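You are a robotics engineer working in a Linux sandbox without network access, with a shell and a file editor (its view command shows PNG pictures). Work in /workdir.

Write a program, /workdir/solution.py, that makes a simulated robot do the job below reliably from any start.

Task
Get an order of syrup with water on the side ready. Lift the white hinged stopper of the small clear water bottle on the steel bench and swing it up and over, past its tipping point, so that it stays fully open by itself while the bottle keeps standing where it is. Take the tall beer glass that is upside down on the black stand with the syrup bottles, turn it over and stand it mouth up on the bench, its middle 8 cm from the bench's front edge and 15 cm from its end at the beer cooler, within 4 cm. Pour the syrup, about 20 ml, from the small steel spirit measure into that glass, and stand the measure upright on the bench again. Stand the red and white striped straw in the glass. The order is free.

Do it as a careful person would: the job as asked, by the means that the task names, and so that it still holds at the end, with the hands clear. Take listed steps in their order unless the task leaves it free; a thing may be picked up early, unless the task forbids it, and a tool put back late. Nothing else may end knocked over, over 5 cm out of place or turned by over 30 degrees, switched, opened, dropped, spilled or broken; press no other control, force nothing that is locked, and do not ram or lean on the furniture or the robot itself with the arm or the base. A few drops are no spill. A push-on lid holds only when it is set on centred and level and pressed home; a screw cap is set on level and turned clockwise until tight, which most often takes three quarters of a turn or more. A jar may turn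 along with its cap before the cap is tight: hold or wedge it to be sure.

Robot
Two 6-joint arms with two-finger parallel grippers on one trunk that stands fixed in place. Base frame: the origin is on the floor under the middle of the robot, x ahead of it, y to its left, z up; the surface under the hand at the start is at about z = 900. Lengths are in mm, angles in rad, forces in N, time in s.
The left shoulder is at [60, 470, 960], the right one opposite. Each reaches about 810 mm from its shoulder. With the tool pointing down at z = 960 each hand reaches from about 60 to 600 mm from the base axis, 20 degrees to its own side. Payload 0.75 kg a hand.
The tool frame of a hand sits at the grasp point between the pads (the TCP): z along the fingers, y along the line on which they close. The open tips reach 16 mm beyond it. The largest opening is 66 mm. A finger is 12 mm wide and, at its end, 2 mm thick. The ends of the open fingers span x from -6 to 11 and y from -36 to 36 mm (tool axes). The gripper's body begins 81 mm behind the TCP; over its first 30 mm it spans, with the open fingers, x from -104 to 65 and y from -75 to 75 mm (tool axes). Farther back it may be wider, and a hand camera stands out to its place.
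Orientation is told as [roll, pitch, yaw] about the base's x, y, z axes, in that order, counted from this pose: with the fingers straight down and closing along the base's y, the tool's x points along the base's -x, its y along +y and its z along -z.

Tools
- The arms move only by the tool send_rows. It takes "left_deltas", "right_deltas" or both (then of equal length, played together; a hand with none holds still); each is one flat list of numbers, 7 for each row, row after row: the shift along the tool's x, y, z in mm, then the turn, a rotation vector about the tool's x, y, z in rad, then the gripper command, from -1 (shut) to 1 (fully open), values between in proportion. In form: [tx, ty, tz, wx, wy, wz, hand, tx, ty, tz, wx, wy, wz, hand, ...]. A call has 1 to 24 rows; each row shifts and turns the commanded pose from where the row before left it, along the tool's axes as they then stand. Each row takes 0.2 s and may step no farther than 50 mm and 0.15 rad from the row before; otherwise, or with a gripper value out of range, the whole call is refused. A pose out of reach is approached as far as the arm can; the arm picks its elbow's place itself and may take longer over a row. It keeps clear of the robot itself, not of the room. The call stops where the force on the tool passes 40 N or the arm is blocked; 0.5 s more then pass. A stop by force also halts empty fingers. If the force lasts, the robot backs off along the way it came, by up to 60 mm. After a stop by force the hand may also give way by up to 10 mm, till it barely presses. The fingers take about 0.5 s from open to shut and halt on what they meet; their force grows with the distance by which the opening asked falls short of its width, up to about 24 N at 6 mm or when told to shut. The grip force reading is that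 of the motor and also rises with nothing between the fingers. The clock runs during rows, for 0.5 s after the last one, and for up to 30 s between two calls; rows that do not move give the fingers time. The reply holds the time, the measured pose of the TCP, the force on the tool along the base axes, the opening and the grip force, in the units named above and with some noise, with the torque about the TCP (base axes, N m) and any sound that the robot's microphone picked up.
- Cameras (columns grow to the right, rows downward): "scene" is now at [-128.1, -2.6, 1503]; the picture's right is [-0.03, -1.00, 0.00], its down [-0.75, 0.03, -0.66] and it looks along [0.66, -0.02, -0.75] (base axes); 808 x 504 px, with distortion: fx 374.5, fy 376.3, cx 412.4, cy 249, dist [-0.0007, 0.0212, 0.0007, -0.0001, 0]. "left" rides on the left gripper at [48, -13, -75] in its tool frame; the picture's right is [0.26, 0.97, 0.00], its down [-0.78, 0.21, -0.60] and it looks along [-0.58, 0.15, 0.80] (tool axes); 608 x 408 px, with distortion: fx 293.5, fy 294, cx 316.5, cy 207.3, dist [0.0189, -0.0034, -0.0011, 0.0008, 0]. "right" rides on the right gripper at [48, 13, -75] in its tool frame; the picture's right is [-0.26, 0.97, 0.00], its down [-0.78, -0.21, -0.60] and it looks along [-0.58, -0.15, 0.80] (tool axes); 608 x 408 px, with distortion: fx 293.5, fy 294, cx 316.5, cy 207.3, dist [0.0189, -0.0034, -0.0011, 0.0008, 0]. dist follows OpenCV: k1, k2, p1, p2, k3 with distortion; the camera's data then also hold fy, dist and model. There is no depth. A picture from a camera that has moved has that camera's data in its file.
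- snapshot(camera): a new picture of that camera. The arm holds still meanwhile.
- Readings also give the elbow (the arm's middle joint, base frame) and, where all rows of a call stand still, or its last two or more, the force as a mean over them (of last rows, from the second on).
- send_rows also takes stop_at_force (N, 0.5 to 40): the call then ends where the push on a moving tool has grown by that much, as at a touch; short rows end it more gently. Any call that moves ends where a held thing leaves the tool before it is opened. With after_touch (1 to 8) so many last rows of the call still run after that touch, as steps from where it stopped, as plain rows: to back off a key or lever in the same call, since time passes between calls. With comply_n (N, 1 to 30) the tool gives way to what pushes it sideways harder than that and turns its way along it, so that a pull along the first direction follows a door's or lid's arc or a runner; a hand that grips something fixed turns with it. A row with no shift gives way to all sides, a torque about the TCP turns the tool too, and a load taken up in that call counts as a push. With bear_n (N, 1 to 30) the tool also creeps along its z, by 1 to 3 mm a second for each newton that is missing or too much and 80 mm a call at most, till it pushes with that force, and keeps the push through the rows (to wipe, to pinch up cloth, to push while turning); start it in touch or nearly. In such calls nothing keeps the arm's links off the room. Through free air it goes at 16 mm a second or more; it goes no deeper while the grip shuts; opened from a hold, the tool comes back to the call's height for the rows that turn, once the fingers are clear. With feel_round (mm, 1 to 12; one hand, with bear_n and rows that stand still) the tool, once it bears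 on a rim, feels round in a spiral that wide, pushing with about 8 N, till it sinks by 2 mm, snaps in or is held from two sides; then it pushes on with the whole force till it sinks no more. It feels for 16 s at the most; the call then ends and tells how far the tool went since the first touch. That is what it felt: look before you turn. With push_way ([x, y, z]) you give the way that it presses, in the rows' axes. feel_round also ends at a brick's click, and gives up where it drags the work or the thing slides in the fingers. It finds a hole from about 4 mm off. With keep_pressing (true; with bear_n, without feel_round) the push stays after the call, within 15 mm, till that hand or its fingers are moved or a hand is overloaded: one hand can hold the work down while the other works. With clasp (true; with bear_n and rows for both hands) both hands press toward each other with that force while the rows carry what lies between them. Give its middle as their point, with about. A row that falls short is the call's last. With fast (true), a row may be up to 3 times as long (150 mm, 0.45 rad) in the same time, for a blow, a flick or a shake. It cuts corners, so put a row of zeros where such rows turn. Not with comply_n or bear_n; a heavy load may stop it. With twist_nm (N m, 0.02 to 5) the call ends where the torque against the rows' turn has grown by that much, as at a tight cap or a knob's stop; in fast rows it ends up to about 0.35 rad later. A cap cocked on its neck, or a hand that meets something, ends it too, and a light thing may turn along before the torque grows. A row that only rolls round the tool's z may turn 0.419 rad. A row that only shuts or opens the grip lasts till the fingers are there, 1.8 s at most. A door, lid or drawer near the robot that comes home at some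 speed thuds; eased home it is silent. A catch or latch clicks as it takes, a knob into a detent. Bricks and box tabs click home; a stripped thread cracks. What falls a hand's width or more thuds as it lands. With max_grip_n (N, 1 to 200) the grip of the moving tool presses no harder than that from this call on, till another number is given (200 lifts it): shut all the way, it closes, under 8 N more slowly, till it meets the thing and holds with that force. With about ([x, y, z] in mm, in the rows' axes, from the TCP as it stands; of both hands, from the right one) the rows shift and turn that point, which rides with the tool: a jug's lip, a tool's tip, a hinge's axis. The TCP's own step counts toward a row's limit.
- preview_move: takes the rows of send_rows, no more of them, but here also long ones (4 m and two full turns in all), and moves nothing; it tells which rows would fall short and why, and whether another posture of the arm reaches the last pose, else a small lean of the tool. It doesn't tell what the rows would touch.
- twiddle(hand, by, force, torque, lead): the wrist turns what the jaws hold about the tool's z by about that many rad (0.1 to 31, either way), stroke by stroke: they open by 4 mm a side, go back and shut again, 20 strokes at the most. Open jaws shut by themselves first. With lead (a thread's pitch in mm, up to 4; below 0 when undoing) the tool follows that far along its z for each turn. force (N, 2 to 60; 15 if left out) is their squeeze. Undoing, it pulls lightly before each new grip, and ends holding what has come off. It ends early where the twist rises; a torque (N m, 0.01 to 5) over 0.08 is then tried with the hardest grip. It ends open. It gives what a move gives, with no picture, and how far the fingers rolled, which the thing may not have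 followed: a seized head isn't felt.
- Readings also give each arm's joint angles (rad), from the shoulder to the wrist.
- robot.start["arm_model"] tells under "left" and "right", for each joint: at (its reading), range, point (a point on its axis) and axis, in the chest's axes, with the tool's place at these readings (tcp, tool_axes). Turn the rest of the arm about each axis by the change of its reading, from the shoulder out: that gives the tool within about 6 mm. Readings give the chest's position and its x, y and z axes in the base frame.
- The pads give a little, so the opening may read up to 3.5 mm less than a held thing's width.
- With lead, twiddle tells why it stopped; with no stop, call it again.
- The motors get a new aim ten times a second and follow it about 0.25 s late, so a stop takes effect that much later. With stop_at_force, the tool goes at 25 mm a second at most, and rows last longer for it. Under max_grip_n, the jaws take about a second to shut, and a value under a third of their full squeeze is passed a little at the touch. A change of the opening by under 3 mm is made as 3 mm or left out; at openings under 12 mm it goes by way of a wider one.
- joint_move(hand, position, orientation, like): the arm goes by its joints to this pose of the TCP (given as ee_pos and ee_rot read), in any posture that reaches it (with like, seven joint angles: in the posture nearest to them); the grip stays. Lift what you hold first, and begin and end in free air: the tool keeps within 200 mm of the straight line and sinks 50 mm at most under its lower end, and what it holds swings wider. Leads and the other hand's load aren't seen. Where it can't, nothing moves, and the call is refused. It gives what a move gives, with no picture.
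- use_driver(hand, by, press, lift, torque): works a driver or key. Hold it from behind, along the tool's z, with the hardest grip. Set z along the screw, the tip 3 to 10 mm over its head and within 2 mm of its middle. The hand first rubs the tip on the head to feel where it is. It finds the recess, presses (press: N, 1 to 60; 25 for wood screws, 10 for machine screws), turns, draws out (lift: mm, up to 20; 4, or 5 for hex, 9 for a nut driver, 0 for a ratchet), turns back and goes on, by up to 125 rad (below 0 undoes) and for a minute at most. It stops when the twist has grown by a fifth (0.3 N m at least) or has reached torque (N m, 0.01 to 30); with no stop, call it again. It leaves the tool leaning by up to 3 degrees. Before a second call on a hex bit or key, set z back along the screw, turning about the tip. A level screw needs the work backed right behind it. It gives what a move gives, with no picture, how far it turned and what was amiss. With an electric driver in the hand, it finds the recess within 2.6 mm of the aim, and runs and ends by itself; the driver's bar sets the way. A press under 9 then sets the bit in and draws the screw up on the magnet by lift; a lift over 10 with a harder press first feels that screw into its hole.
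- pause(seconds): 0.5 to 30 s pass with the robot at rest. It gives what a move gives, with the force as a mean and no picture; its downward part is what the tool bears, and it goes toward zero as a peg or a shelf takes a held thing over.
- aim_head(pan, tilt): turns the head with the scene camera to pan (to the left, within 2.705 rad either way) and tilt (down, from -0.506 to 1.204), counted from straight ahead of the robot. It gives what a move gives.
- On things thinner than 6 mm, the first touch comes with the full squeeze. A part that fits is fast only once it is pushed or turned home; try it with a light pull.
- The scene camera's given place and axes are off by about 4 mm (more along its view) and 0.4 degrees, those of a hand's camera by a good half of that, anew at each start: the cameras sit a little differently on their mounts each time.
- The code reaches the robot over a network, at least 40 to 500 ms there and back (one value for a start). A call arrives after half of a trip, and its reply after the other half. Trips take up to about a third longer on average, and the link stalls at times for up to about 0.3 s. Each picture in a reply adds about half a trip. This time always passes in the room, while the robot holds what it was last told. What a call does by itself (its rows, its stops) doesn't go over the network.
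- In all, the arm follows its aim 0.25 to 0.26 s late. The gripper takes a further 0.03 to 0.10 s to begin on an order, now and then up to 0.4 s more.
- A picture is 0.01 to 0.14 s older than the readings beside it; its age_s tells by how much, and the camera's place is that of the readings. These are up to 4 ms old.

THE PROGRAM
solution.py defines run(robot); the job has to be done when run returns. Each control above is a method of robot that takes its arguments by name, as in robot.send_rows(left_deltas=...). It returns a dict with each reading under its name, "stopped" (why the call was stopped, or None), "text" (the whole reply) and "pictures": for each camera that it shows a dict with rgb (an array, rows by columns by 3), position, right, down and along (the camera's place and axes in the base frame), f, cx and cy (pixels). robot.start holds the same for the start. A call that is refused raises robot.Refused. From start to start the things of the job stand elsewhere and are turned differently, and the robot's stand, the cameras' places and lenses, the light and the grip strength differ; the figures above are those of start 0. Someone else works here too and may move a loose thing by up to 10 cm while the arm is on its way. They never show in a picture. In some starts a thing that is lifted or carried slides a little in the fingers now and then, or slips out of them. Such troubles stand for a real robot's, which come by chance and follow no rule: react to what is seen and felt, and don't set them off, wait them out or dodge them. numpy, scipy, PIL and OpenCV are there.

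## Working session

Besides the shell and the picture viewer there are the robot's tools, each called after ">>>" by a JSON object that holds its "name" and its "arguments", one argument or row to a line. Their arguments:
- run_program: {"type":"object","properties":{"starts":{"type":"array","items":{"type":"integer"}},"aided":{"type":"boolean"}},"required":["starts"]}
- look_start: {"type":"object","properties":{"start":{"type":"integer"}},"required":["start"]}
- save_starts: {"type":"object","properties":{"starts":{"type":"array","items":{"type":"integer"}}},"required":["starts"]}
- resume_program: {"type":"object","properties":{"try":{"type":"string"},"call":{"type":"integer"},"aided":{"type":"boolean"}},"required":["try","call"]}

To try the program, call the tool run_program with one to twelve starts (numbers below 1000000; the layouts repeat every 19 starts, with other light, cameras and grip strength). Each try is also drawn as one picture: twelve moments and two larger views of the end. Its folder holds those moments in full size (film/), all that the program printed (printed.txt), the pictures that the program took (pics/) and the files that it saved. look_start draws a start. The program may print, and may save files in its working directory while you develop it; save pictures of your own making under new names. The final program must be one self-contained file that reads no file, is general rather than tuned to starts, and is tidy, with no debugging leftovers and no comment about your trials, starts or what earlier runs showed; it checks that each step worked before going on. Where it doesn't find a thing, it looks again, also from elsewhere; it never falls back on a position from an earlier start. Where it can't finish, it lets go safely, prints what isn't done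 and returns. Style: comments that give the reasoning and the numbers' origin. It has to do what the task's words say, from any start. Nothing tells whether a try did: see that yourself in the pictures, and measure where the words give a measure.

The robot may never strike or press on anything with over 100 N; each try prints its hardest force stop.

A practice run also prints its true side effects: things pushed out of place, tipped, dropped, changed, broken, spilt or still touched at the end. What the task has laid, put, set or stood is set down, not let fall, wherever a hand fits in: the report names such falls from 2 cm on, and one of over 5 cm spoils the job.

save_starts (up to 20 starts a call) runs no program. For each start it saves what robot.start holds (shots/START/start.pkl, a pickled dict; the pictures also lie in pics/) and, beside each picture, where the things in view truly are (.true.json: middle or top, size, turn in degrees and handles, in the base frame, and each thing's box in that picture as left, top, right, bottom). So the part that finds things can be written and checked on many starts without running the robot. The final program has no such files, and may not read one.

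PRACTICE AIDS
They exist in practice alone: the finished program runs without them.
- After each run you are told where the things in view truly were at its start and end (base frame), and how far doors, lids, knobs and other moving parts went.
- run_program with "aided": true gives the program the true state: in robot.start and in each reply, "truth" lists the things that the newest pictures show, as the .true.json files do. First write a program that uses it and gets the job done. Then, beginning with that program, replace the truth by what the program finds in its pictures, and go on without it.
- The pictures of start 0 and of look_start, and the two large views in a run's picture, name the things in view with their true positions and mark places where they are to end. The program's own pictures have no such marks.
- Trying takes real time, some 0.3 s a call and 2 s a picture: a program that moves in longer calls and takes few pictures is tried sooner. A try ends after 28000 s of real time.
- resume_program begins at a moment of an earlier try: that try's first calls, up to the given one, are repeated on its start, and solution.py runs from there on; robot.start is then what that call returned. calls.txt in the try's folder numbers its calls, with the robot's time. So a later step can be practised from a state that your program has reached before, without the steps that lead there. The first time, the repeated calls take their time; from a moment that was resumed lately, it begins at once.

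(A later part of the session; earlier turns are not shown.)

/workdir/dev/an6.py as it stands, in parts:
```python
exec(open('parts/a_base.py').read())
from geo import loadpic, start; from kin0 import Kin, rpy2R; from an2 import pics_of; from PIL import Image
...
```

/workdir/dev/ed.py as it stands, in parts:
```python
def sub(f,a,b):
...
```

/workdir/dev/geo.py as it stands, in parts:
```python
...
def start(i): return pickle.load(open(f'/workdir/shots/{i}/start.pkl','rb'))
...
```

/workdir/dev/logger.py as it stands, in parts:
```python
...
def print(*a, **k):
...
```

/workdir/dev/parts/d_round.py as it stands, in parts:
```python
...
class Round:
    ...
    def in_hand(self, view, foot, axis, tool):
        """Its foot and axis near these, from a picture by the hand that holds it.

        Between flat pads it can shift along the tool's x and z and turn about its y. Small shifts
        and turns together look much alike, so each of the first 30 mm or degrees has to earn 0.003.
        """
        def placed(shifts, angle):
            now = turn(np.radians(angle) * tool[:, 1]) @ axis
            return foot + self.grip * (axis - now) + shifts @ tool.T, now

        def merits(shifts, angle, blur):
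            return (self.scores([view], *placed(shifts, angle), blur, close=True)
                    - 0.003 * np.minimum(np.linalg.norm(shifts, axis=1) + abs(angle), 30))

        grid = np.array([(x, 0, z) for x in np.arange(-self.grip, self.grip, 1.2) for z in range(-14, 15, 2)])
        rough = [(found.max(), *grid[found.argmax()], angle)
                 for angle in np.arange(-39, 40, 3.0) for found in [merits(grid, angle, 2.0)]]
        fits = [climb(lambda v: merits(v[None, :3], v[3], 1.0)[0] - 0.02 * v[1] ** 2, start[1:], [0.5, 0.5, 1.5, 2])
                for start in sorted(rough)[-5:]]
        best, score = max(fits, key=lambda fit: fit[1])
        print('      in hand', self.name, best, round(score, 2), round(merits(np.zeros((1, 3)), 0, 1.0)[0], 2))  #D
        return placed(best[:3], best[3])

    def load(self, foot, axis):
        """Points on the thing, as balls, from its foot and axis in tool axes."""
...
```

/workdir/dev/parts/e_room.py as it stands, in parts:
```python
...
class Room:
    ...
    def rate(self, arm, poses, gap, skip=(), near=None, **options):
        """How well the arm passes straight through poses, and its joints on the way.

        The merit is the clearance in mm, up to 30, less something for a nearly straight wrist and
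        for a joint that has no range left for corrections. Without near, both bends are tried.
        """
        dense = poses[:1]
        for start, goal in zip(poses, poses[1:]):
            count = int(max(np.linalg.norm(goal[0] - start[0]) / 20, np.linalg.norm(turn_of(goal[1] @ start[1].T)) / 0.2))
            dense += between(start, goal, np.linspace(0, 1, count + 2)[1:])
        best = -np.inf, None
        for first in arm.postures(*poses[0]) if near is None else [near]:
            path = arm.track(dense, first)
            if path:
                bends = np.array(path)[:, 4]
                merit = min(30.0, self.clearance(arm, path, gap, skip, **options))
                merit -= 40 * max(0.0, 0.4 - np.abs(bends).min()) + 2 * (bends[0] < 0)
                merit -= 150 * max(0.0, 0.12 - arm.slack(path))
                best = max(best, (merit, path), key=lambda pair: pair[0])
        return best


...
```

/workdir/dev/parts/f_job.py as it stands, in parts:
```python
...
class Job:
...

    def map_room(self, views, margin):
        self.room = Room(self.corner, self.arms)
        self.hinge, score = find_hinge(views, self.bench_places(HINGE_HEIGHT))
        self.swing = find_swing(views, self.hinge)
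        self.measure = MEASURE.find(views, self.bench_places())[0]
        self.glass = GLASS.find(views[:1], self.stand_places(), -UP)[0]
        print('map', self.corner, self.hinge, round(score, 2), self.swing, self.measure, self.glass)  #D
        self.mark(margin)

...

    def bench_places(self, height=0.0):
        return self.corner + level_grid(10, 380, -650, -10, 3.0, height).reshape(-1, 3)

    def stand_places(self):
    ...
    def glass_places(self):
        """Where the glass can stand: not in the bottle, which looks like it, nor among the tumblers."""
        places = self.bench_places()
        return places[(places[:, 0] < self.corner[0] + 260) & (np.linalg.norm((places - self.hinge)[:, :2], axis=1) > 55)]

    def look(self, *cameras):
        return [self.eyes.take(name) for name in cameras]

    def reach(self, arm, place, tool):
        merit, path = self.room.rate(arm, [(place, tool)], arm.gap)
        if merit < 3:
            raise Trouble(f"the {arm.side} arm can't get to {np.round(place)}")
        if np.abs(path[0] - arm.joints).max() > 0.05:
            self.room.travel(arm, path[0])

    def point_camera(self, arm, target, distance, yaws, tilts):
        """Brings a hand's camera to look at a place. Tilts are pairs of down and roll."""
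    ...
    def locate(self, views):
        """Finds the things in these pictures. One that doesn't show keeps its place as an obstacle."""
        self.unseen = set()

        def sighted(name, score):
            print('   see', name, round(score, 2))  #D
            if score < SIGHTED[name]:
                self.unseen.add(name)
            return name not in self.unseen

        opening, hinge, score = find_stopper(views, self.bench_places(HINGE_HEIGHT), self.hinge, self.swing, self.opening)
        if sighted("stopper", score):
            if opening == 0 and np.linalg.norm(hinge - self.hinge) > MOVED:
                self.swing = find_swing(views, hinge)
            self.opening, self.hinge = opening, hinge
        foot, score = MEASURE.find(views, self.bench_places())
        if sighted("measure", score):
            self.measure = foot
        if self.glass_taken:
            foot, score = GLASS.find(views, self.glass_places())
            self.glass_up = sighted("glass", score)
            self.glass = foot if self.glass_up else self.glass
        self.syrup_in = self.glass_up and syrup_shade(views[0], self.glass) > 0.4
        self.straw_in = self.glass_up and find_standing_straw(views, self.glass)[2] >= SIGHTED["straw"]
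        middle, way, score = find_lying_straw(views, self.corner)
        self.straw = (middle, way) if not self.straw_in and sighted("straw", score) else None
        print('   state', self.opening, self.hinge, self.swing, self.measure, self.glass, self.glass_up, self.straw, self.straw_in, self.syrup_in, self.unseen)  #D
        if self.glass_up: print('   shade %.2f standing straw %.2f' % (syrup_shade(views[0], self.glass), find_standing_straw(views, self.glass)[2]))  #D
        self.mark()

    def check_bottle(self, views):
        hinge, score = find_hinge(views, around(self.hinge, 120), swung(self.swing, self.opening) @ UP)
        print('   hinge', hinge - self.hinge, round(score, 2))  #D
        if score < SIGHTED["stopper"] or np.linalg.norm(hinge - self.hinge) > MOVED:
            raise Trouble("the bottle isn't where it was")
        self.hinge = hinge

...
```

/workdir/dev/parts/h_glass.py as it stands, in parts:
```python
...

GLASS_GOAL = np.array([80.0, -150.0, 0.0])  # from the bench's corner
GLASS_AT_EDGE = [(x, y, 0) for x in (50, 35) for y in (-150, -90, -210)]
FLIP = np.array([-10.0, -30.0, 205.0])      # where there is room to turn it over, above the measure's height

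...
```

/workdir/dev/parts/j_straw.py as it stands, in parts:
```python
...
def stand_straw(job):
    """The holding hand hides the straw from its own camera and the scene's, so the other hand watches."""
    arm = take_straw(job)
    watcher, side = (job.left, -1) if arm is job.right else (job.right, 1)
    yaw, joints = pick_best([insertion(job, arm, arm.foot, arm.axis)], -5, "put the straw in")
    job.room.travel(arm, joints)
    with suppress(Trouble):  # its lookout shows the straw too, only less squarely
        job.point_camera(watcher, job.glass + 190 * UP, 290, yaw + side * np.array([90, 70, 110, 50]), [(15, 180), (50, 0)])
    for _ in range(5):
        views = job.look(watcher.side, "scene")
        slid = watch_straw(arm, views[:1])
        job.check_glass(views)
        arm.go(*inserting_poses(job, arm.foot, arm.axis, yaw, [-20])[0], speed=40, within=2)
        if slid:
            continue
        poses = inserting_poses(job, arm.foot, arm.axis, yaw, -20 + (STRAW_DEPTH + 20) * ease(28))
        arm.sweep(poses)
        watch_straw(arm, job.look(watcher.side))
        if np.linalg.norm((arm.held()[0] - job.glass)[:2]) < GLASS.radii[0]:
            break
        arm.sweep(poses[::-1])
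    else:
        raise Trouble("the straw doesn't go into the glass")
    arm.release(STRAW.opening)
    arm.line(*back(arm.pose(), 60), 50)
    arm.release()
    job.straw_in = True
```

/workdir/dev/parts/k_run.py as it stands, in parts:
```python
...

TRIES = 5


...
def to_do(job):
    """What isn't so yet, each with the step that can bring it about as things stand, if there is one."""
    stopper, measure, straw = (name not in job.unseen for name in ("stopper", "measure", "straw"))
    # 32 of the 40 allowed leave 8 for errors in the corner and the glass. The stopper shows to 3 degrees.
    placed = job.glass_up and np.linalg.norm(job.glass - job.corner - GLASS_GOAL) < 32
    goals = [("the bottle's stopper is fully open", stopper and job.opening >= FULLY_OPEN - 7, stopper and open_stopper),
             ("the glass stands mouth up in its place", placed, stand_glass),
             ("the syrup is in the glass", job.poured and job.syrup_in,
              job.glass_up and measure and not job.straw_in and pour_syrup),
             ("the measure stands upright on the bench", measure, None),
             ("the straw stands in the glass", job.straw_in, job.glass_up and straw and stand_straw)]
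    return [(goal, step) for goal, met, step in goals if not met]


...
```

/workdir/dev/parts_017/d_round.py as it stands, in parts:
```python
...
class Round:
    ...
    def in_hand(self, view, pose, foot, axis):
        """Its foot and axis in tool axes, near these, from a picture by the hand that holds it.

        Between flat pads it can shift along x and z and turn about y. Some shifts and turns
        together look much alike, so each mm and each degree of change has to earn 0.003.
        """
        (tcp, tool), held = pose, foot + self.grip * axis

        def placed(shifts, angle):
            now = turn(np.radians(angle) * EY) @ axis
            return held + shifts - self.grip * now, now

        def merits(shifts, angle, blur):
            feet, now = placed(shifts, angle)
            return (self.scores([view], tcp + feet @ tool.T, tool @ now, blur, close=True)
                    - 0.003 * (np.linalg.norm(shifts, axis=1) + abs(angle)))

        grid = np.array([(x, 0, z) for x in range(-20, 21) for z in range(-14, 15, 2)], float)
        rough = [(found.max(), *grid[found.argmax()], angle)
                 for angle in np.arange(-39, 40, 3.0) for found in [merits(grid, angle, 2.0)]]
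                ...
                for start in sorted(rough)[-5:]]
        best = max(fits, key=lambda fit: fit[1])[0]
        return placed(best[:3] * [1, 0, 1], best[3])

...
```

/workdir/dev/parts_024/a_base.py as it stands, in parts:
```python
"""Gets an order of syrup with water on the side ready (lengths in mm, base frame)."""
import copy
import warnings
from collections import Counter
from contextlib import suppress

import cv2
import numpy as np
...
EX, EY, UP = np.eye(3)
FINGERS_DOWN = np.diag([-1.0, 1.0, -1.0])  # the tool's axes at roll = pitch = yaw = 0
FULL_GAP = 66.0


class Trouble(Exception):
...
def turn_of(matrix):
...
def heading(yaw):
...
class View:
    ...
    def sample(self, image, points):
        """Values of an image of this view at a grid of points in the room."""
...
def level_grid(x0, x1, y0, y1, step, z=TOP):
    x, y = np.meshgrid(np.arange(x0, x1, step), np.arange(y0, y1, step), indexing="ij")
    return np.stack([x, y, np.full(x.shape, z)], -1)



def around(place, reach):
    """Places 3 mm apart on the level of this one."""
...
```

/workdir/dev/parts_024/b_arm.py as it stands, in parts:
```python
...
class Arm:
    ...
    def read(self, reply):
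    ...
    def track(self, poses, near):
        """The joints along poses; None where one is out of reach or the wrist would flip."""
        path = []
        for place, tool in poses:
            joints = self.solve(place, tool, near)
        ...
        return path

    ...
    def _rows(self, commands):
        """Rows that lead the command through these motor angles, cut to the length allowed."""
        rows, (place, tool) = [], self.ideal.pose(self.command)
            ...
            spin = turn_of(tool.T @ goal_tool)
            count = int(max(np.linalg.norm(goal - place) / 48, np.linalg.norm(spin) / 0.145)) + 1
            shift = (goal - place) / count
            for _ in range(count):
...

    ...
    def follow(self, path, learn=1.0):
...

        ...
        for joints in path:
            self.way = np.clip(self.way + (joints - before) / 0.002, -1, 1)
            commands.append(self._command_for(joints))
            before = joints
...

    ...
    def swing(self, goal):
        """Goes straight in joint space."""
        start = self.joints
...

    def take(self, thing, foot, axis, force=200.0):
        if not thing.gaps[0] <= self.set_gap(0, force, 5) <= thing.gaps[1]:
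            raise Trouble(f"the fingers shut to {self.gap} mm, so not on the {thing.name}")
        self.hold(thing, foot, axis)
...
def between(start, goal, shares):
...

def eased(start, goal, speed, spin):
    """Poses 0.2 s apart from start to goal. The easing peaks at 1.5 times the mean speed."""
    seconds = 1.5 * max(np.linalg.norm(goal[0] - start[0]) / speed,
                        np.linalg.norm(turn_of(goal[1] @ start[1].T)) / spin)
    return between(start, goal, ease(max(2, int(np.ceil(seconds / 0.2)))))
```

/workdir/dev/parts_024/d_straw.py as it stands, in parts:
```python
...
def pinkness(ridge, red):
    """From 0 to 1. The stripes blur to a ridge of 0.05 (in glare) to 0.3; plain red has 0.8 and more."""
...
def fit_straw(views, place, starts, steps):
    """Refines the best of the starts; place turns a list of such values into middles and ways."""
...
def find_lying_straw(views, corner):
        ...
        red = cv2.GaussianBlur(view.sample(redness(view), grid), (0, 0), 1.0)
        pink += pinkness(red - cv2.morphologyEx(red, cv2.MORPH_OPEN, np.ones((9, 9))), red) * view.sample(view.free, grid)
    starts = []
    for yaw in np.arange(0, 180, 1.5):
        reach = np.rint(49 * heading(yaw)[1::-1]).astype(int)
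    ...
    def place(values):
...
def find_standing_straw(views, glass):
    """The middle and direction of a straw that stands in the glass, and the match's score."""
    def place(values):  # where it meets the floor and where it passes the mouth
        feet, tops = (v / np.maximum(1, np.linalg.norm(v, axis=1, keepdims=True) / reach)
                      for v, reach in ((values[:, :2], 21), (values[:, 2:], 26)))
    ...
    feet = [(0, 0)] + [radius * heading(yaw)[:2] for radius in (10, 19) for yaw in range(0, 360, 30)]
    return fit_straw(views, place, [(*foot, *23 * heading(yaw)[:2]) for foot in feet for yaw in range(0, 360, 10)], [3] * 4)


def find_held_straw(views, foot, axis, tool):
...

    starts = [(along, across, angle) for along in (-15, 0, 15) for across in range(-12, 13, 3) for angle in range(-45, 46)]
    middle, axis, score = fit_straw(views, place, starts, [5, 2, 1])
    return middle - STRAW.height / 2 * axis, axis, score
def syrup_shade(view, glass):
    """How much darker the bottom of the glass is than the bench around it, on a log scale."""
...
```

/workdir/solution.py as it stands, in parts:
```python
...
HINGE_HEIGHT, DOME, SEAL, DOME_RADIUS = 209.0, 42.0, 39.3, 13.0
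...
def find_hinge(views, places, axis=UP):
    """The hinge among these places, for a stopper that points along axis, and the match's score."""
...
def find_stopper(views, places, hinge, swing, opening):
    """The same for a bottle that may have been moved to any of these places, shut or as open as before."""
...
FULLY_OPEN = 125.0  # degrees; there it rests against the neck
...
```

```bash
cd /workdir/dev; ls ../runs | tail -15; ls ../runs/025_start135; cat h3.py; grep -v "match\|travel" ../runs/025_start135/dbg.txt | head -60
```

```text
024_start121
024_start133
024_start141
025_start126
025_start127
025_start128
025_start129
025_start130
025_start131
025_start132
025_start134
025_start135
025_start136
025_start137
025_start138
calls.txt
dbg.txt
film
film.png
log.pkl
pics
printed.txt
solution.py
state_104.pkl
state_149.pkl
state_183.pkl
state_36.pkl
state_67.pkl
from ov import *
np.set_printoptions(precision=2,suppress=True,linewidth=200)
run,a,b,name=sys.argv[1],int(sys.argv[2]),int(sys.argv[3]),sys.argv[4]
R=replay(run)
arm=R.arms[sys.argv[5] if len(sys.argv)>5 else 'left']; s=arm.side
n=0
for e in R.L[1:]:
    n+=1
    r=e['r']
    if 'left_joint angles' in r: arm.read(r)
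    if a<=n<=b:
        p,t=arm.pose()
        if 'left_joint angles' in r:
            print(n,r['time_s'],e['name'],len(e['kw'].get(s+'_deltas',[]))//7,p,'yaw %.1f down %.1f roll %.1f'%(np.degrees(np.arctan2(t[1,2],t[0,2])),-np.degrees(np.arcsin(t[2,2])),np.degrees(np.arcsin(t[2,1]))),r[s+'_finger_gap'],r[s+'_grasp_force'],r[s+'_force'],r['stopped'])
        else: print(n,e['name'],e['kw'],[ (x['centre'],x.get('tilt'),'in tool',t.T@(x['centre']-p)) for x in r.get('truth',[]) if x['name']==name])
map [252. 343. 900.] [ 443.5   33.9 1109. ] 0.74 [-0.99  0.14  0.  ] [433.  235.6 900. ] [ 527.1  506.  1058. ]
map [257. 335. 900.] [ 445.5   28.5 1109. ] 0.67 [-1.   -0.03  0.  ] [436.9 228.7 900. ] [ 530.6  495.4 1058. ]
   see stopper 0.77
   see measure 0.56
   see straw 0.99
   state 0.0 [ 445.9   28.9 1109. ] [-1.   -0.03  0.  ] [438.  228.7 900. ] [ 530.6  495.4 1058. ] False (array([ 273.45, -100.55,  903.  ]), array([-0.21,  0.98,  0.  ])) False False set()
saved at call 36
STEP open_stopper 99.4
   plan push the stopper merit 30.0
   plan hold the bottle merit 30.0
   hinge [-0.7  1.1  0. ] 0.74
   hinge [0.  0.4 0. ] 0.75
   see stopper 0.69
   see measure 0.55
   see straw 0.99
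   state 126.0 [ 445.2   28.9 1109. ] [-1.   -0.03  0.  ] [438.  229.1 900. ] [ 530.6  495.4 1058. ] False (array([ 273.6 , -100.56,  903.  ]), array([-0.21,  0.98,  0.  ])) False False set()
saved at call 67
STEP stand_glass 173.5
   freedom 30.0
   first look [4.1 2.9 0. ] 0.53
   plan take the glass merit 4.4
   glass yaw 54.99999999999999
      spot glass [([0.0, 2.0, -1.0], 0.68), ([0.0, 1.0, -1.0], 0.68), ([0.0, 1.0, -1.0], 0.68), ([0.0, 1.0, -1.0], 0.68)]
   took glass 48.6 [-0.73 -1.17  0.76]
      in hand glass [-9.55 -0.73  6.47 -0.02] 0.47 0.29
   plan stand the glass on the bench merit 29.5
   stand at [  80. -150.    0.] 14.999999999999998
      in hand glass [-0.88 -0.26  0.92 -0.37] 0.45 0.43
   touch 0.0 -0.92 [ 0.11  1.06 -0.92] [-0.5, -0.1, 3.6]
   touch 4.0 0.28 [-0.24 -0.36 -3.72] [-1.7, 13.9, 2.7]
   touch 8.0 0.22 [-0.36 -1.45 -7.78] [-3.1, 8.0, 2.3]
   touch 12.0 3.88 [ 0.17 -1.59 -8.12] [-0.4, -4.4, 9.0]
      in hand glass [-0.25 -0.15  0.4  -1.1 ] 0.3 0.26
   down True [  80.01 -153.32  -10.03] 0.994333024043717
   see stopper 0.69
   see measure 0.55
   see glass 0.38
   see straw 0.99
   state 124.0 [ 445.2   28.9 1109. ] [-1.   -0.03  0.  ] [437.6 228.4 900. ] [332.6 182.6 900. ] True (array([ 273.61, -100.63,  903.  ]), array([-0.21,  0.98,  0.  ])) False False set()
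   shade -0.02 standing straw 0.08
saved at call 104
STEP pour_syrup 261.4
   plan take the measure merit 30.0
      spot measure [([-1.0, 1.0, -0.0], 0.53), ([-1.0, 1.0, -0.0], 0.52), ([-1.0, 1.0, -0.0], 0.52), ([-1.0, 1.0, -0.0], 0.52)]
      spot measure [([-0.0, 1.0, -1.0], 0.53), ([-2.0, 67.0, 3.0], 0.23), ([-1.0, 1.0, -1.0], 0.53), ([-1.0, 1.0, -1.0], 0.53)]
   took measure 21.6 [ 0.13 -1.15  1.98]
      in hand measure [-0.6  -0.36  1.23  0.48] 0.49 0.21
   plan pour merit 13.5
   pour -90 -45
   check glass [-0.7 -0.3  0. ] 0.33 0.33
      in hand measure [0.02 0.01 0.13 0.1 ] 0.38 0.38
      in hand measure [ 0.07 -0.58 -0.04 -0.09] 0.39 0.34
      in hand measure [ 0.16 -0.35 -0.19  2.  ] 0.36 0.28
   plan stand the measure on the bench merit 18.4
   stand at [ 180.6 -106.6    0. ] -80.06312610933485
      in hand measure [ 0.04 -0.29  0.08 -0.11] 0.44 0.41
   touch 0.0 0.54 [0.17 1.59 0.54] [3.6, 0.5, 6.5]
   touch 4.0 4.14 [1.19 0.25 0.14] [-6.2, 3.1, 10.5]
      in hand measure [ 0.11 -0.38  0.08  0.58] 0.36 0.3
   down True [ 181.63 -105.64   -0.58] 0.2771112707959015
```

```bash
cd /workdir/dev; python3 - <<'E'
import pickle
def L(run):
    out=[]
    with open(f'/workdir/runs/{run}/log.pkl','rb') as f:
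        while True:
            try: out.append(pickle.load(f))
            except EOFError: return out
import glob
for run in ['025_start135','025_start126','020_start114']:
    print(run)
    last=None
    for n,e in enumerate(L(run)):
        for t in e['r'].get('truth',[]):
            if t['name']=='swing stopper':
                s=str({k:v for k,v in t.items() if k not in('box','name')})
                if s!=last: print(n,e['tag'],e['name'],e['kw'].get('camera'),s); last=s
E
python3 h3.py 025_start135 48 66 'swing stopper' right | grep -v match
```

```text
025_start135
0  start None {'centre': [448.0, 30.0, 1143.0], 'handles': [[450.0, 30.0, 1156.0]], 'moves': 'turns', 'axis': [0.0, -1.0, 0.0], 'pivot': [450.0, 30.0, 1109.0], 'now': 0.0, 'shut_open': [0.0, 125.0]}
50 open_stopper send_rows None {'centre': [449.0, 29.0, 1143.0], 'handles': [[450.0, 29.0, 1156.0]], 'moves': 'turns', 'axis': [0.0, -1.0, 0.0], 'pivot': [450.0, 29.0, 1109.0], 'now': 0.0, 'shut_open': [0.0, 125.0]}
51 open_stopper send_rows None {'centre': [449.0, 29.0, 1143.0], 'handles': [[451.0, 29.0, 1156.0]], 'moves': 'turns', 'axis': [0.0, -1.0, 0.0], 'pivot': [450.0, 29.0, 1109.0], 'now': 0.0, 'shut_open': [0.0, 125.0]}
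52 open_stopper send_rows None {'centre': [449.0, 29.0, 1143.0], 'handles': [[451.0, 29.0, 1156.0]], 'moves': 'turns', 'axis': [0.0, -1.0, 0.0], 'pivot': [451.0, 29.0, 1109.0], 'now': 0.0, 'shut_open': [0.0, 125.0]}
55 open_stopper send_rows None {'centre': [422.0, 28.0, 1127.0], 'handles': [[412.0, 29.0, 1136.0]], 'moves': 'turns', 'axis': [-0.01, -1.0, 0.0], 'pivot': [450.0, 28.0, 1109.0], 'now': 54.4, 'shut_open': [0.0, 125.0]}
56 open_stopper send_rows None {'centre': [421.0, 29.0, 1127.0], 'handles': [[412.0, 29.0, 1136.0]], 'moves': 'turns', 'axis': [-0.01, -1.0, 0.0], 'pivot': [450.0, 29.0, 1109.0], 'now': 54.5, 'shut_open': [0.0, 125.0]}
58 open_stopper send_rows None {'centre': [423.0, 29.0, 1088.0], 'handles': [[412.0, 29.0, 1082.0]], 'moves': 'turns', 'axis': [-0.01, -1.0, 0.0], 'pivot': [450.0, 29.0, 1109.0], 'now': 125.0, 'shut_open': [0.0, 125.0]}
59 open_stopper send_rows None {'centre': [423.0, 29.0, 1089.0], 'handles': [[411.0, 29.0, 1084.0]], 'moves': 'turns', 'axis': [-0.01, -1.0, 0.0], 'pivot': [450.0, 29.0, 1109.0], 'now': 122.6, 'shut_open': [0.0, 125.0]}
025_start126
0  start None {'centre': [498.0, -20.0, 1143.0], 'handles': [[500.0, -20.0, 1156.0]], 'moves': 'turns', 'axis': [0.0, -1.0, 0.0], 'pivot': [500.0, -20.0, 1109.0], 'now': 0.0, 'shut_open': [0.0, 125.0]}
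50 open_stopper send_rows None {'centre': [497.0, -21.0, 1143.0], 'handles': [[499.0, -21.0, 1156.0]], 'moves': 'turns', 'axis': [0.0, -1.0, 0.0], 'pivot': [499.0, -21.0, 1109.0], 'now': 0.8, 'shut_open': [0.0, 125.0]}
51 open_stopper send_rows None {'centre': [497.0, -21.0, 1143.0], 'handles': [[499.0, -21.0, 1156.0]], 'moves': 'turns', 'axis': [-0.01, -1.0, 0.0], 'pivot': [499.0, -21.0, 1109.0], 'now': 0.7, 'shut_open': [0.0, 125.0]}
55 open_stopper send_rows None {'centre': [469.0, -23.0, 1130.0], 'handles': [[461.0, -23.0, 1140.0]], 'moves': 'turns', 'axis': [-0.02, -1.0, 0.0], 'pivot': [496.0, -24.0, 1109.0], 'now': 48.9, 'shut_open': [0.0, 125.0]}
56 open_stopper send_rows None {'centre': [469.0, -24.0, 1130.0], 'handles': [[460.0, -24.0, 1140.0]], 'moves': 'turns', 'axis': [-0.02, -1.0, 0.0], 'pivot': [496.0, -24.0, 1109.0], 'now': 49.3, 'shut_open': [0.0, 125.0]}
58 open_stopper send_rows None {'centre': [469.0, -24.0, 1088.0], 'handles': [[458.0, -23.0, 1082.0]], 'moves': 'turns', 'axis': [-0.02, -1.0, 0.0], 'pivot': [496.0, -24.0, 1109.0], 'now': 125.0, 'shut_open': [0.0, 125.0]}
020_start114
0  start None {'centre': [448.0, -70.0, 1143.0], 'handles': [[450.0, -70.0, 1156.0]], 'moves': 'turns', 'axis': [0.0, -1.0, 0.0], 'pivot': [450.0, -70.0, 1109.0], 'now': 0.0, 'shut_open': [0.0, 125.0]}
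53 open_stopper send_rows None {'centre': [448.0, -69.0, 1143.0], 'handles': [[450.0, -69.0, 1156.0]], 'moves': 'turns', 'axis': [0.0, -1.0, 0.0], 'pivot': [450.0, -70.0, 1109.0], 'now': 0.0, 'shut_open': [0.0, 125.0]}
54 open_stopper send_rows None {'centre': [448.0, -69.0, 1143.0], 'handles': [[450.0, -69.0, 1156.0]], 'moves': 'turns', 'axis': [0.0, -1.0, 0.0], 'pivot': [450.0, -69.0, 1109.0], 'now': 0.0, 'shut_open': [0.0, 125.0]}
55 open_stopper send_rows None {'centre': [421.0, -67.0, 1129.0], 'handles': [[411.0, -67.0, 1138.0]], 'moves': 'turns', 'axis': [-0.03, -1.0, 0.01], 'pivot': [449.0, -68.0, 1109.0], 'now': 51.8, 'shut_open': [0.0, 125.0]}
56 open_stopper send_rows None {'centre': [420.0, -69.0, 1125.0], 'handles': [[410.0, -69.0, 1134.0]], 'moves': 'turns', 'axis': [-0.04, -1.0, 0.0], 'pivot': [450.0, -71.0, 1109.0], 'now': 58.5, 'shut_open': [0.0, 125.0]}
58 open_stopper send_rows None {'centre': [422.0, -68.0, 1090.0], 'handles': [[410.0, -67.0, 1085.0]], 'moves': 'turns', 'axis': [-0.06, -1.0, 0.0], 'pivot': [450.0, -70.0, 1109.0], 'now': 120.1, 'shut_open': [0.0, 125.0]}
59 open_stopper send_rows None {'centre': [422.0, -68.0, 1090.0], 'handles': [[410.0, -68.0, 1085.0]], 'moves': 'turns', 'axis': [-0.06, -1.0, 0.0], 'pivot': [450.0, -70.0, 1109.0], 'now': 120.8, 'shut_open': [0.0, 125.0]}
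48 127.3 send_rows 0 [ 487.73  -44.92 1147.55] yaw 91.7 down -0.2 roll -24.7 65.9 0.0 [-5.6, -4.8, 0.8] None
49 130.1 send_rows 0 [ 487.73  -44.92 1147.55] yaw 91.7 down -0.2 roll -24.7 65.9 0.1 [-5.8, -4.6, 0.9] None
50 131.5 send_rows 1 [ 487.66  -44.92 1147.2 ] yaw 91.8 down -0.1 roll -24.6 0.0 26.0 [-8.1, -5.3, 0.0] None
51 132.8 send_rows 3 [ 485.5   -14.25 1144.78] yaw 92.1 down 0.2 roll -24.9 0.0 25.9 [-17.1, -11.8, -3.6] None
52 134.0 send_rows 2 [ 485.83  -14.09 1148.33] yaw 92.1 down -0.0 roll -25.4 0.0 25.9 [-10.7, -6.1, -5.0] None
53 136.4 send_rows 8 [ 483.83   25.72 1146.13] yaw 91.9 down -0.0 roll -24.9 0.0 25.5 [-17.7, -15.4, -3.3] None
54 138.2 send_rows 5 [ 473.08   24.82 1154.42] yaw 92.1 down 0.4 roll -10.1 0.0 25.3 [13.5, 7.7, -2.5] None
55 143.8 send_rows 24 [ 414.73   23.91 1153.76] yaw 91.8 down -0.3 roll 54.9 0.0 25.9 [18.2, 12.4, 0.1] None
56 146.0 send_rows 0 [ 414.54   23.59 1154.06] yaw 91.8 down -0.2 roll 54.9 0.0 25.7 [14.5, 11.9, -0.7] None
57 149.4 send_rows 0 [ 414.15   23.27 1154.4 ] yaw 91.8 down -0.2 roll 54.9 0.0 25.3 [12.4, 9.4, -1.1] None
58 155.0 send_rows 24 [ 392.65   23.19 1093.6 ] yaw 92.0 down -0.4 roll 51.1 0.0 25.2 [-6.1, -2.8, 5.9] None
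59 156.7 send_rows 5 [ 393.11   22.39 1109.9 ] yaw 91.7 down -0.6 roll 68.1 0.0 26.1 [1.6, 1.7, -8.6] None
60 159.5 send_rows 10 [ 393.43  -57.08 1104.89] yaw 91.8 down 0.2 roll 67.9 0.0 25.5 [13.8, 10.5, -1.9] None
61 161.5 send_rows 4 [ 391.55  -57.58 1104.36] yaw 92.4 down 0.4 roll 67.5 65.9 0.1 [9.2, 7.1, -3.8] None
62 167.1 send_rows 0 [ 391.92  -58.54 1104.61] yaw 92.3 down 0.4 roll 67.5 65.9 0.0 [7.8, 5.6, -4.3] None
63 168.3 send_rows 0 [ 391.68  -58.7  1105.61] yaw 92.3 down 0.4 roll 67.4 65.9 0.0 [7.6, 5.3, -4.9] None
64 173.5 send_rows 22 [ 253.94 -125.62 1146.96] yaw 67.1 down 47.7 roll -0.1 65.9 0.1 [7.2, 10.2, 7.4] None
65 snapshot {'camera': 'scene'} [([423.0, 29.0, 1089.0], None, 'in tool', array([-114.74,  -95.78,  183.05]))]
66 snapshot {'camera': 'left'} [([423.0, 29.0, 1089.0], None, 'in tool', array([-114.74,  -95.78,  183.05]))]
```

```bash
cd /workdir/dev; python3 - <<'E'
import pickle,glob
def L(run):
    out=[]
    with open(f'{run}/log.pkl','rb') as f:
        while True:
            try: out.append(pickle.load(f))
            except EOFError: return out
for run in sorted(glob.glob('/workdir/runs/025_*'))[:3]:
    T0={};T={}
    for e in L(run):
        for t in e['r'].get('truth',[]):
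            T0.setdefault(t['name'],t); T[t['name']]=t
    print(run)
    for n in ('tall beer glass','spirit measure','paper straw','small water bottle'):
        for D in (T0,T): print('  ',{k:v for k,v in D[n].items() if k!='box'})
E
python3 -m pyflakes --version; python3 -m flake8 --version; python3 -m pycodestyle --version; python3 -m pylint --version; awk 'length>120 && !/#D$/ {print FILENAME": "FNR": "length}' parts/*.py
```

```text
/workdir/runs/025_start126
   {'name': 'tall beer glass', 'centre': [588.0, 451.0, 979.0], 'size': [59.0, 59.0, 158.0], 'yaw': 75.0, 'tilt': 180, 'foot_top_z': [900.0, 1058.0]}
   {'name': 'tall beer glass', 'centre': [386.0, 136.0, 979.0], 'size': [59.0, 59.0, 158.0], 'yaw': -10.0, 'tilt': 0, 'foot_top_z': [900.0, 1058.0]}
   {'name': 'spirit measure', 'centre': [466.0, 191.0, 944.0], 'size': [44.0, 42.0, 88.0], 'yaw': -95.0, 'tilt': 0, 'foot_top_z': [900.0, 988.0]}
   {'name': 'spirit measure', 'centre': [465.0, 188.0, 944.0], 'size': [44.0, 42.0, 88.0], 'yaw': -96.0, 'tilt': 0, 'foot_top_z': [900.0, 988.0]}
   {'name': 'paper straw', 'centre': [371.0, -46.0, 903.0], 'size': [197.0, 6.0, 6.0], 'yaw': 152.0, 'tilt': 0, 'foot_top_z': [900.0, 906.0]}
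   {'name': 'paper straw', 'centre': [380.0, 127.0, 1010.0], 'size': [197.0, 6.0, 6.0], 'yaw': -128.0, 'tilt': 101, 'foot_top_z': [913.0, 1107.0]}
   {'name': 'small water bottle', 'centre': [500.0, -20.0, 1023.0], 'size': [68.0, 68.0, 247.0], 'yaw': -90.0, 'tilt': 0, 'foot_top_z': [900.0, 1147.0]}
   {'name': 'small water bottle', 'centre': [496.0, -24.0, 1023.0], 'size': [68.0, 68.0, 247.0], 'yaw': -91.0, 'tilt': 0, 'foot_top_z': [900.0, 1147.0]}
/workdir/runs/025_start127
   {'name': 'tall beer glass', 'centre': [638.0, 451.0, 979.0], 'size': [59.0, 59.0, 158.0], 'yaw': 75.0, 'tilt': 180, 'foot_top_z': [900.0, 1058.0]}
   {'name': 'tall beer glass', 'centre': [442.0, 137.0, 979.0], 'size': [59.0, 59.0, 158.0], 'yaw': -10.0, 'tilt': 0, 'foot_top_z': [900.0, 1058.0]}
   {'name': 'spirit measure', 'centre': [568.0, 199.0, 944.0], 'size': [44.0, 42.0, 88.0], 'yaw': 0.0, 'tilt': 0, 'foot_top_z': [900.0, 988.0]}
   {'name': 'spirit measure', 'centre': [569.0, 197.0, 944.0], 'size': [44.0, 42.0, 88.0], 'yaw': 7.0, 'tilt': 0, 'foot_top_z': [900.0, 988.0]}
   {'name': 'paper straw', 'centre': [444.0, -39.0, 903.0], 'size': [197.0, 6.0, 6.0], 'yaw': -123.0, 'tilt': 0, 'foot_top_z': [900.0, 906.0]}
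   {'name': 'paper straw', 'centre': [435.0, 131.0, 1009.0], 'size': [197.0, 6.0, 6.0], 'yaw': -147.0, 'tilt': 95, 'foot_top_z': [913.0, 1106.0]}
   {'name': 'small water bottle', 'centre': [550.0, -20.0, 1023.0], 'size': [68.0, 68.0, 247.0], 'yaw': -90.0, 'tilt': 0, 'foot_top_z': [900.0, 1147.0]}
   {'name': 'small water bottle', 'centre': [552.0, -18.0, 1023.0], 'size': [68.0, 68.0, 247.0], 'yaw': -93.0, 'tilt': 0, 'foot_top_z': [900.0, 1147.0]}
/workdir/runs/025_start128
   {'name': 'tall beer glass', 'centre': [538.0, 401.0, 979.0], 'size': [59.0, 59.0, 158.0], 'yaw': 75.0, 'tilt': 180, 'foot_top_z': [900.0, 1058.0]}
   {'name': 'tall beer glass', 'centre': [343.0, 90.0, 979.0], 'size': [59.0, 59.0, 158.0], 'yaw': -1.0, 'tilt': 0, 'foot_top_z': [900.0, 1058.0]}
   {'name': 'spirit measure', 'centre': [466.0, 134.0, 944.0], 'size': [44.0, 42.0, 88.0], 'yaw': 64.0, 'tilt': 0, 'foot_top_z': [900.0, 988.0]}
   {'name': 'spirit measure', 'centre': [468.0, 134.0, 944.0], 'size': [44.0, 42.0, 88.0], 'yaw': 71.0, 'tilt': 0, 'foot_top_z': [900.0, 988.0]}
   {'name': 'paper straw', 'centre': [317.0, -212.0, 903.0], 'size': [197.0, 6.0, 6.0], 'yaw': -164.0, 'tilt': 0, 'foot_top_z': [900.0, 906.0]}
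   {'name': 'paper straw', 'centre': [332.0, 85.0, 1010.0], 'size': [197.0, 6.0, 6.0], 'yaw': -149.0, 'tilt': 101, 'foot_top_z': [913.0, 1107.0]}
   {'name': 'small water bottle', 'centre': [450.0, -70.0, 1023.0], 'size': [68.0, 68.0, 247.0], 'yaw': -90.0, 'tilt': 0, 'foot_top_z': [900.0, 1147.0]}
   {'name': 'small water bottle', 'centre': [450.0, -71.0, 1023.0], 'size': [68.0, 68.0, 247.0], 'yaw': -91.0, 'tilt': 0, 'foot_top_z': [900.0, 1147.0]}
parts/d_straw.py: 48: 122
parts/d_straw.py: 72: 124
parts/d_straw.py: 82: 123
parts/e_room.py: 109: 122
parts/f_job.py: 104: 122
parts/f_job.py: 160: 122
parts/j_straw.py: 93: 124
parts/k_run.py: 43: 121
python3.13: No module named pyflakes
python3.13: No module named flake8
python3.13: No module named pycodestyle
python3.13: No module named pylint
```

```bash
cd /workdir/dev; cp -r parts parts_025; cat ed.py; cat > tidy1.py <<'E'
from ed import sub
sub('a_base.py', '''"""Gets an order of syrup with water on the side ready (lengths in mm, base frame)."""
''', '''"""Gets an order of syrup with water on the side ready. Lengths are in mm, in the base frame.

The arms' readings are off by degrees, so arms and cameras are first calibrated on the scratches
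of the bench. Then the program repeats: look at everything with the hands clear, and do the first
thing that isn't so yet. The left hand holds the bottle while the right one swings the stopper;
the left hand turns the glass over and pours; either hand stands the straw in the glass.
"""
''')
sub('a_base.py', '''FULL_GAP = 66.0

''', '''FULL_GAP = 66.0                            # the fingers' largest opening


# --- Geometry and pictures -----------------------------------------------------------------
''')
sub('a_base.py', '''z)], -1)



def around''', '''z)], -1)


def around''')
sub('b_arm.py', '''        """Rows that lead the command through these motor angles, cut to the length allowed."""''',
 '''        """Rows that lead the command through these motor angles, each within 50 mm and 0.15 rad."""''')
sub('b_arm.py', '''        """The joints along poses; None where one is out of reach or the wrist would flip."""''',
 '''        """The joints along poses; None where one is out of reach, or wrist or elbow would straighten."""''')
sub('b_arm.py', '''        if np.abs(self.joints - joints).max() > 0.5:''', '''        if np.abs(self.joints - joints).max() > 0.5:''') if False else None
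sub('b_arm.py', '''            self.way = np.clip(self.way + (joints - before) / 0.002, -1, 1)
''', '''            self.way = np.clip(self.way + (joints - before) / 0.002, -1, 1)  # friction turns round in 0.004 rad
''')
sub('b_arm.py', '''        """Goes straight in joint space."""''', '''        """Goes straight in joint space, with steps that keep the tool near the limits for a row."""''')
sub('b_arm.py', '''    def take(self, thing, foot, axis, force=200.0):
''', '''    def take(self, thing, foot, axis, force=200.0):
        """Shuts the fingers, which takes up to a second, and checks that the thing is between them."""
''')
sub('d_round.py', '''        best, score = max(fits, key=lambda fit: fit[1])
        print('      in hand', self.name, best, round(score, 2),''', '''        best = max(fits, key=lambda fit: fit[1])[0]
        print('      in hand', self.name, best, round(max(f[1] for f in fits), 2),''')
sub('f_job.py', '''        self.hinge, score = find_hinge(views, self.bench_places(HINGE_HEIGHT))
        self.swing''', '''        self.hinge = find_hinge(views, self.bench_places(HINGE_HEIGHT))[0]
        self.swing''')
sub('f_job.py', '''self.hinge, round(score, 2), self.swing, self.measure, self.glass)  #D''', '''self.hinge, self.swing, self.measure, self.glass)  #D''')
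sub('f_job.py', '''    def map_room(self, views, margin):
''', '''    def map_room(self, views, margin):
        """Enters the likeliest places of the tall things as obstacles; they are confirmed before use."""
''')
sub('f_job.py', '''    def bench_places(self, height=0.0):
''', '''    def bench_places(self, height=0.0):
        """The part of the bench that the arms can reach."""
''')
sub('f_job.py', '''        places = self.bench_places()
        return places[(places[:, 0] < self.corner[0] + 260) & (np.linalg.norm((places - self.hinge)[:, :2], axis=1) > 55)]
''', '''        places = self.bench_places()
        from_bottle = np.linalg.norm((places - self.hinge)[:, :2], axis=1)
        return places[(places[:, 0] < self.corner[0] + 260) & (from_bottle > 55)]
''')
sub('f_job.py', '''        opening, hinge, score = find_stopper(views, self.bench_places(HINGE_HEIGHT), self.hinge, self.swing, self.opening)
''', '''        hinges = self.bench_places(HINGE_HEIGHT)
        opening, hinge, score = find_stopper(views, hinges, self.hinge, self.swing, self.opening)
''')
sub('f_job.py', '''        self.syrup_in = self.glass_up and syrup_shade(views[0], self.glass) > 0.4
''', '''        self.syrup_in = self.glass_up and syrup_shade(views[0], self.glass) > 0.4  # bare glass has about 0
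''')
sub('f_job.py', '''    def check_bottle(self, views):
''', '''    def check_bottle(self, views):
        """Someone may have moved it by up to 10 cm while the arms were on their way."""
''')
sub('f_job.py', '''    def reach(self, arm, place, tool):
''', '''    def reach(self, arm, place, tool):
        """Takes the hand to a pose in free air."""
''')
sub('d_straw.py', '''        pink += pinkness(red - cv2.morphologyEx(red, cv2.MORPH_OPEN, np.ones((9, 9))), red) * view.sample(view.free, grid)
    starts = []
''', '''        ridge = red - cv2.morphologyEx(red, cv2.MORPH_OPEN, np.ones((9, 9)))  # what is under 18 mm wide
        pink += pinkness(ridge, red) * view.sample(view.free, grid)
    starts = []  # for each direction, the best place for a line of the straw's length: 99 cells of 2 mm
''')
sub('d_straw.py', '''    return fit_straw(views, place, [(*foot, *23 * heading(yaw)[:2]) for foot in feet for yaw in range(0, 360, 10)], [3] * 4)
''', '''    starts = [(*foot, *23 * heading(yaw)[:2]) for foot in feet for yaw in range(0, 360, 10)]
    return fit_straw(views, place, starts, [3] * 4)
''')
sub('d_straw.py', '''    def place(values):  # where it meets the floor and where it passes the mouth
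''', '''    def place(values):  # where it meets the floor and where it passes the mouth, both inside the wall
''')
sub('d_straw.py', '''    starts = [(along, across, angle) for along in (-15, 0, 15) for across in range(-12, 13, 3) for angle in range(-45, 46)]
''', '''    starts = list(product((-15, 0, 15), range(-12, 13, 3), range(-45, 46)))
''')
sub('a_base.py', '''from contextlib import suppress
''', '''from contextlib import suppress
from itertools import product
''')
sub('e_room.py', '''            count = int(max(np.linalg.norm(goal[0] - start[0]) / 20, np.linalg.norm(turn_of(goal[1] @ start[1].T)) / 0.2))
            dense += between(start, goal, np.linspace(0, 1, count + 2)[1:])
''', '''            dense += between(start, goal, np.linspace(0, 1, int(span(start, goal, 20, 0.2)) + 2)[1:])
''')
sub('b_arm.py', '''def eased(start, goal, speed, spin):
    """Poses 0.2 s apart from start to goal. The easing peaks at 1.5 times the mean speed."""
    seconds = 1.5 * max(np.linalg.norm(goal[0] - start[0]) / speed,
                        np.linalg.norm(turn_of(goal[1] @ start[1].T)) / spin)
''', '''def span(start, goal, shift, spin):
    """How many steps of at most this shift and spin lie between two poses."""
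    return max(np.linalg.norm(goal[0] - start[0]) / shift, np.linalg.norm(turn_of(goal[1] @ start[1].T)) / spin)


def eased(start, goal, speed, spin):
    """Poses 0.2 s apart from start to goal. The easing peaks at 1.5 times the mean speed."""
    seconds = 1.5 * span(start, goal, speed, spin)
''')
sub('b_arm.py', '''            count = int(max(np.linalg.norm(goal - place) / 48, np.linalg.norm(spin) / 0.145)) + 1
''', '''            count = int(span((place, tool), (goal, goal_tool), 48, 0.145)) + 1
''')
sub('j_straw.py', '''        job.point_camera(watcher, job.glass + 190 * UP, 290, yaw + side * np.array([90, 70, 110, 50]), [(15, 180), (50, 0)])
''', '''        yaws = yaw + side * np.array([90, 70, 110, 50])
        job.point_camera(watcher, job.glass + 190 * UP, 290, yaws, [(15, 180), (50, 0)])
''')
sub('k_run.py', '''    goals = [("the bottle's stopper is fully open", stopper and job.opening >= FULLY_OPEN - 7, stopper and open_stopper),
''', '''    opened = stopper and job.opening >= FULLY_OPEN - 7
    goals = [("the bottle's stopper is fully open", opened, stopper and open_stopper),
''')
sub('k_run.py', '''    # 32 of the 40 allowed leave 8 for errors in the corner and the glass. The stopper shows to 3 degrees.
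    placed = job.glass_up and np.linalg.norm(job.glass - job.corner - GLASS_GOAL) < 32
    opened = stopper and job.opening >= FULLY_OPEN - 7
''', '''    # 32 of the 40 allowed leave 8 for errors in the corner and the glass.
    placed = job.glass_up and np.linalg.norm(job.glass - job.corner - GLASS_GOAL) < 32
    opened = stopper and job.opening >= FULLY_OPEN - 7  # its angle shows to about 3 degrees
''')
sub('k_run.py', '''TRIES = 5
''', '''TRIES = 5  # for each step; things that are moved or slide can cost two or three
''')
sub('h_glass.py', '''GLASS_GOAL = np.array([80.0, -150.0, 0.0])  # from the bench's corner
''', '''GLASS_GOAL = np.array([80.0, -150.0, 0.0])  # from the bench's corner: the task's 8 and 15 cm
''')
sub('h_glass.py', '''FLIP = np.array([-10.0, -30.0, 205.0])      # where there is room''', '''FLIP = np.array([-10.0, -30.0, 205.0])  # where there is room''')
E
python3 tidy1.py
cat > build.py <<'E'
# usage: build.py [--final] [dev-tail.py ...]  -> writes /workdir/solution.py
import glob,sys
args=sys.argv[1:]
src='\n\n\n'.join(open(f).read().strip('\n') for f in sorted(glob.glob('/workdir/dev/parts/*.py')))+'\n'
if '--final' in args:
    args.remove('--final'); src=''.join(l for l in src.splitlines(True) if not l.rstrip().endswith('#D'))
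for f in args: src+='\n\n'+open(f).read()
open('/workdir/solution.py','w').write(src)
compile(src,'solution','exec'); print(len(src.splitlines()),'lines')
E
python3 build.py --final; sed -n 1,40p ../solution.py; cat k1.py ks.sh
```

```text
def sub(f,a,b):
    s=open('/workdir/dev/parts/'+f).read(); assert s.count(a)==1,(f,a,s.count(a)); open('/workdir/dev/parts/'+f,'w').write(s.replace(a,b))
1871 lines
"""Gets an order of syrup with water on the side ready. Lengths are in mm, in the base frame.

The arms' readings are off by degrees, so arms and cameras are first calibrated on the scratches
of the bench. Then the program repeats: look at everything with the hands clear, and do the first
thing that isn't so yet. The left hand holds the bottle while the right one swings the stopper;
the left hand turns the glass over and pours; either hand stands the straw in the glass.
"""
import copy
import warnings
from collections import Counter
from contextlib import suppress
from itertools import product

import cv2
import numpy as np
from scipy.ndimage import maximum_filter, uniform_filter1d
from scipy.optimize import least_squares, minimize
from scipy.spatial.distance import cdist
from scipy.spatial.transform import Rotation

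TOP = 900.0                                # height of the bench and of the black stand
EX, EY, UP = np.eye(3)
FINGERS_DOWN = np.diag([-1.0, 1.0, -1.0])  # the tool's axes at roll = pitch = yaw = 0
FULL_GAP = 66.0                            # the fingers' largest opening


# --- Geometry and pictures -----------------------------------------------------------------

class Trouble(Exception):
    """A step can't go on as planned."""


def unit(v):
    return v / np.linalg.norm(v, axis=-1, keepdims=True)


def cross(a, b):
    """Cross products along the last axis; several times faster than numpy's for short lists."""
    return a[..., [1, 2, 0]] * b[..., [2, 0, 1]] - a[..., [2, 0, 1]] * b[..., [1, 2, 0]]

from kin import *
for i in map(int,sys.argv[1:]):
    rob=setup(i); print('== start',i,rob.C,rob.W['measure'][0]-rob.C); t=time.time()
    run(rob); print('time',round(rob.t),'calls',rob.calls,'pics',rob.pics,'cpu',round(time.time()-t),flush=True)
cat /tmp/k_a.txt /tmp/k_b.txt | awk '/^== /{printf "\n%s %s: ",$2,$3} /plan (take|put|pour|stand|push|hold)/{printf "%s%s ",substr($2,1,2) substr($4,1,2),"=" $NF} /Break|Giving|Not done|ready|Error/{printf "%s ",$0} /^time/{printf "%s",$2}' | cut -c1-250
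```

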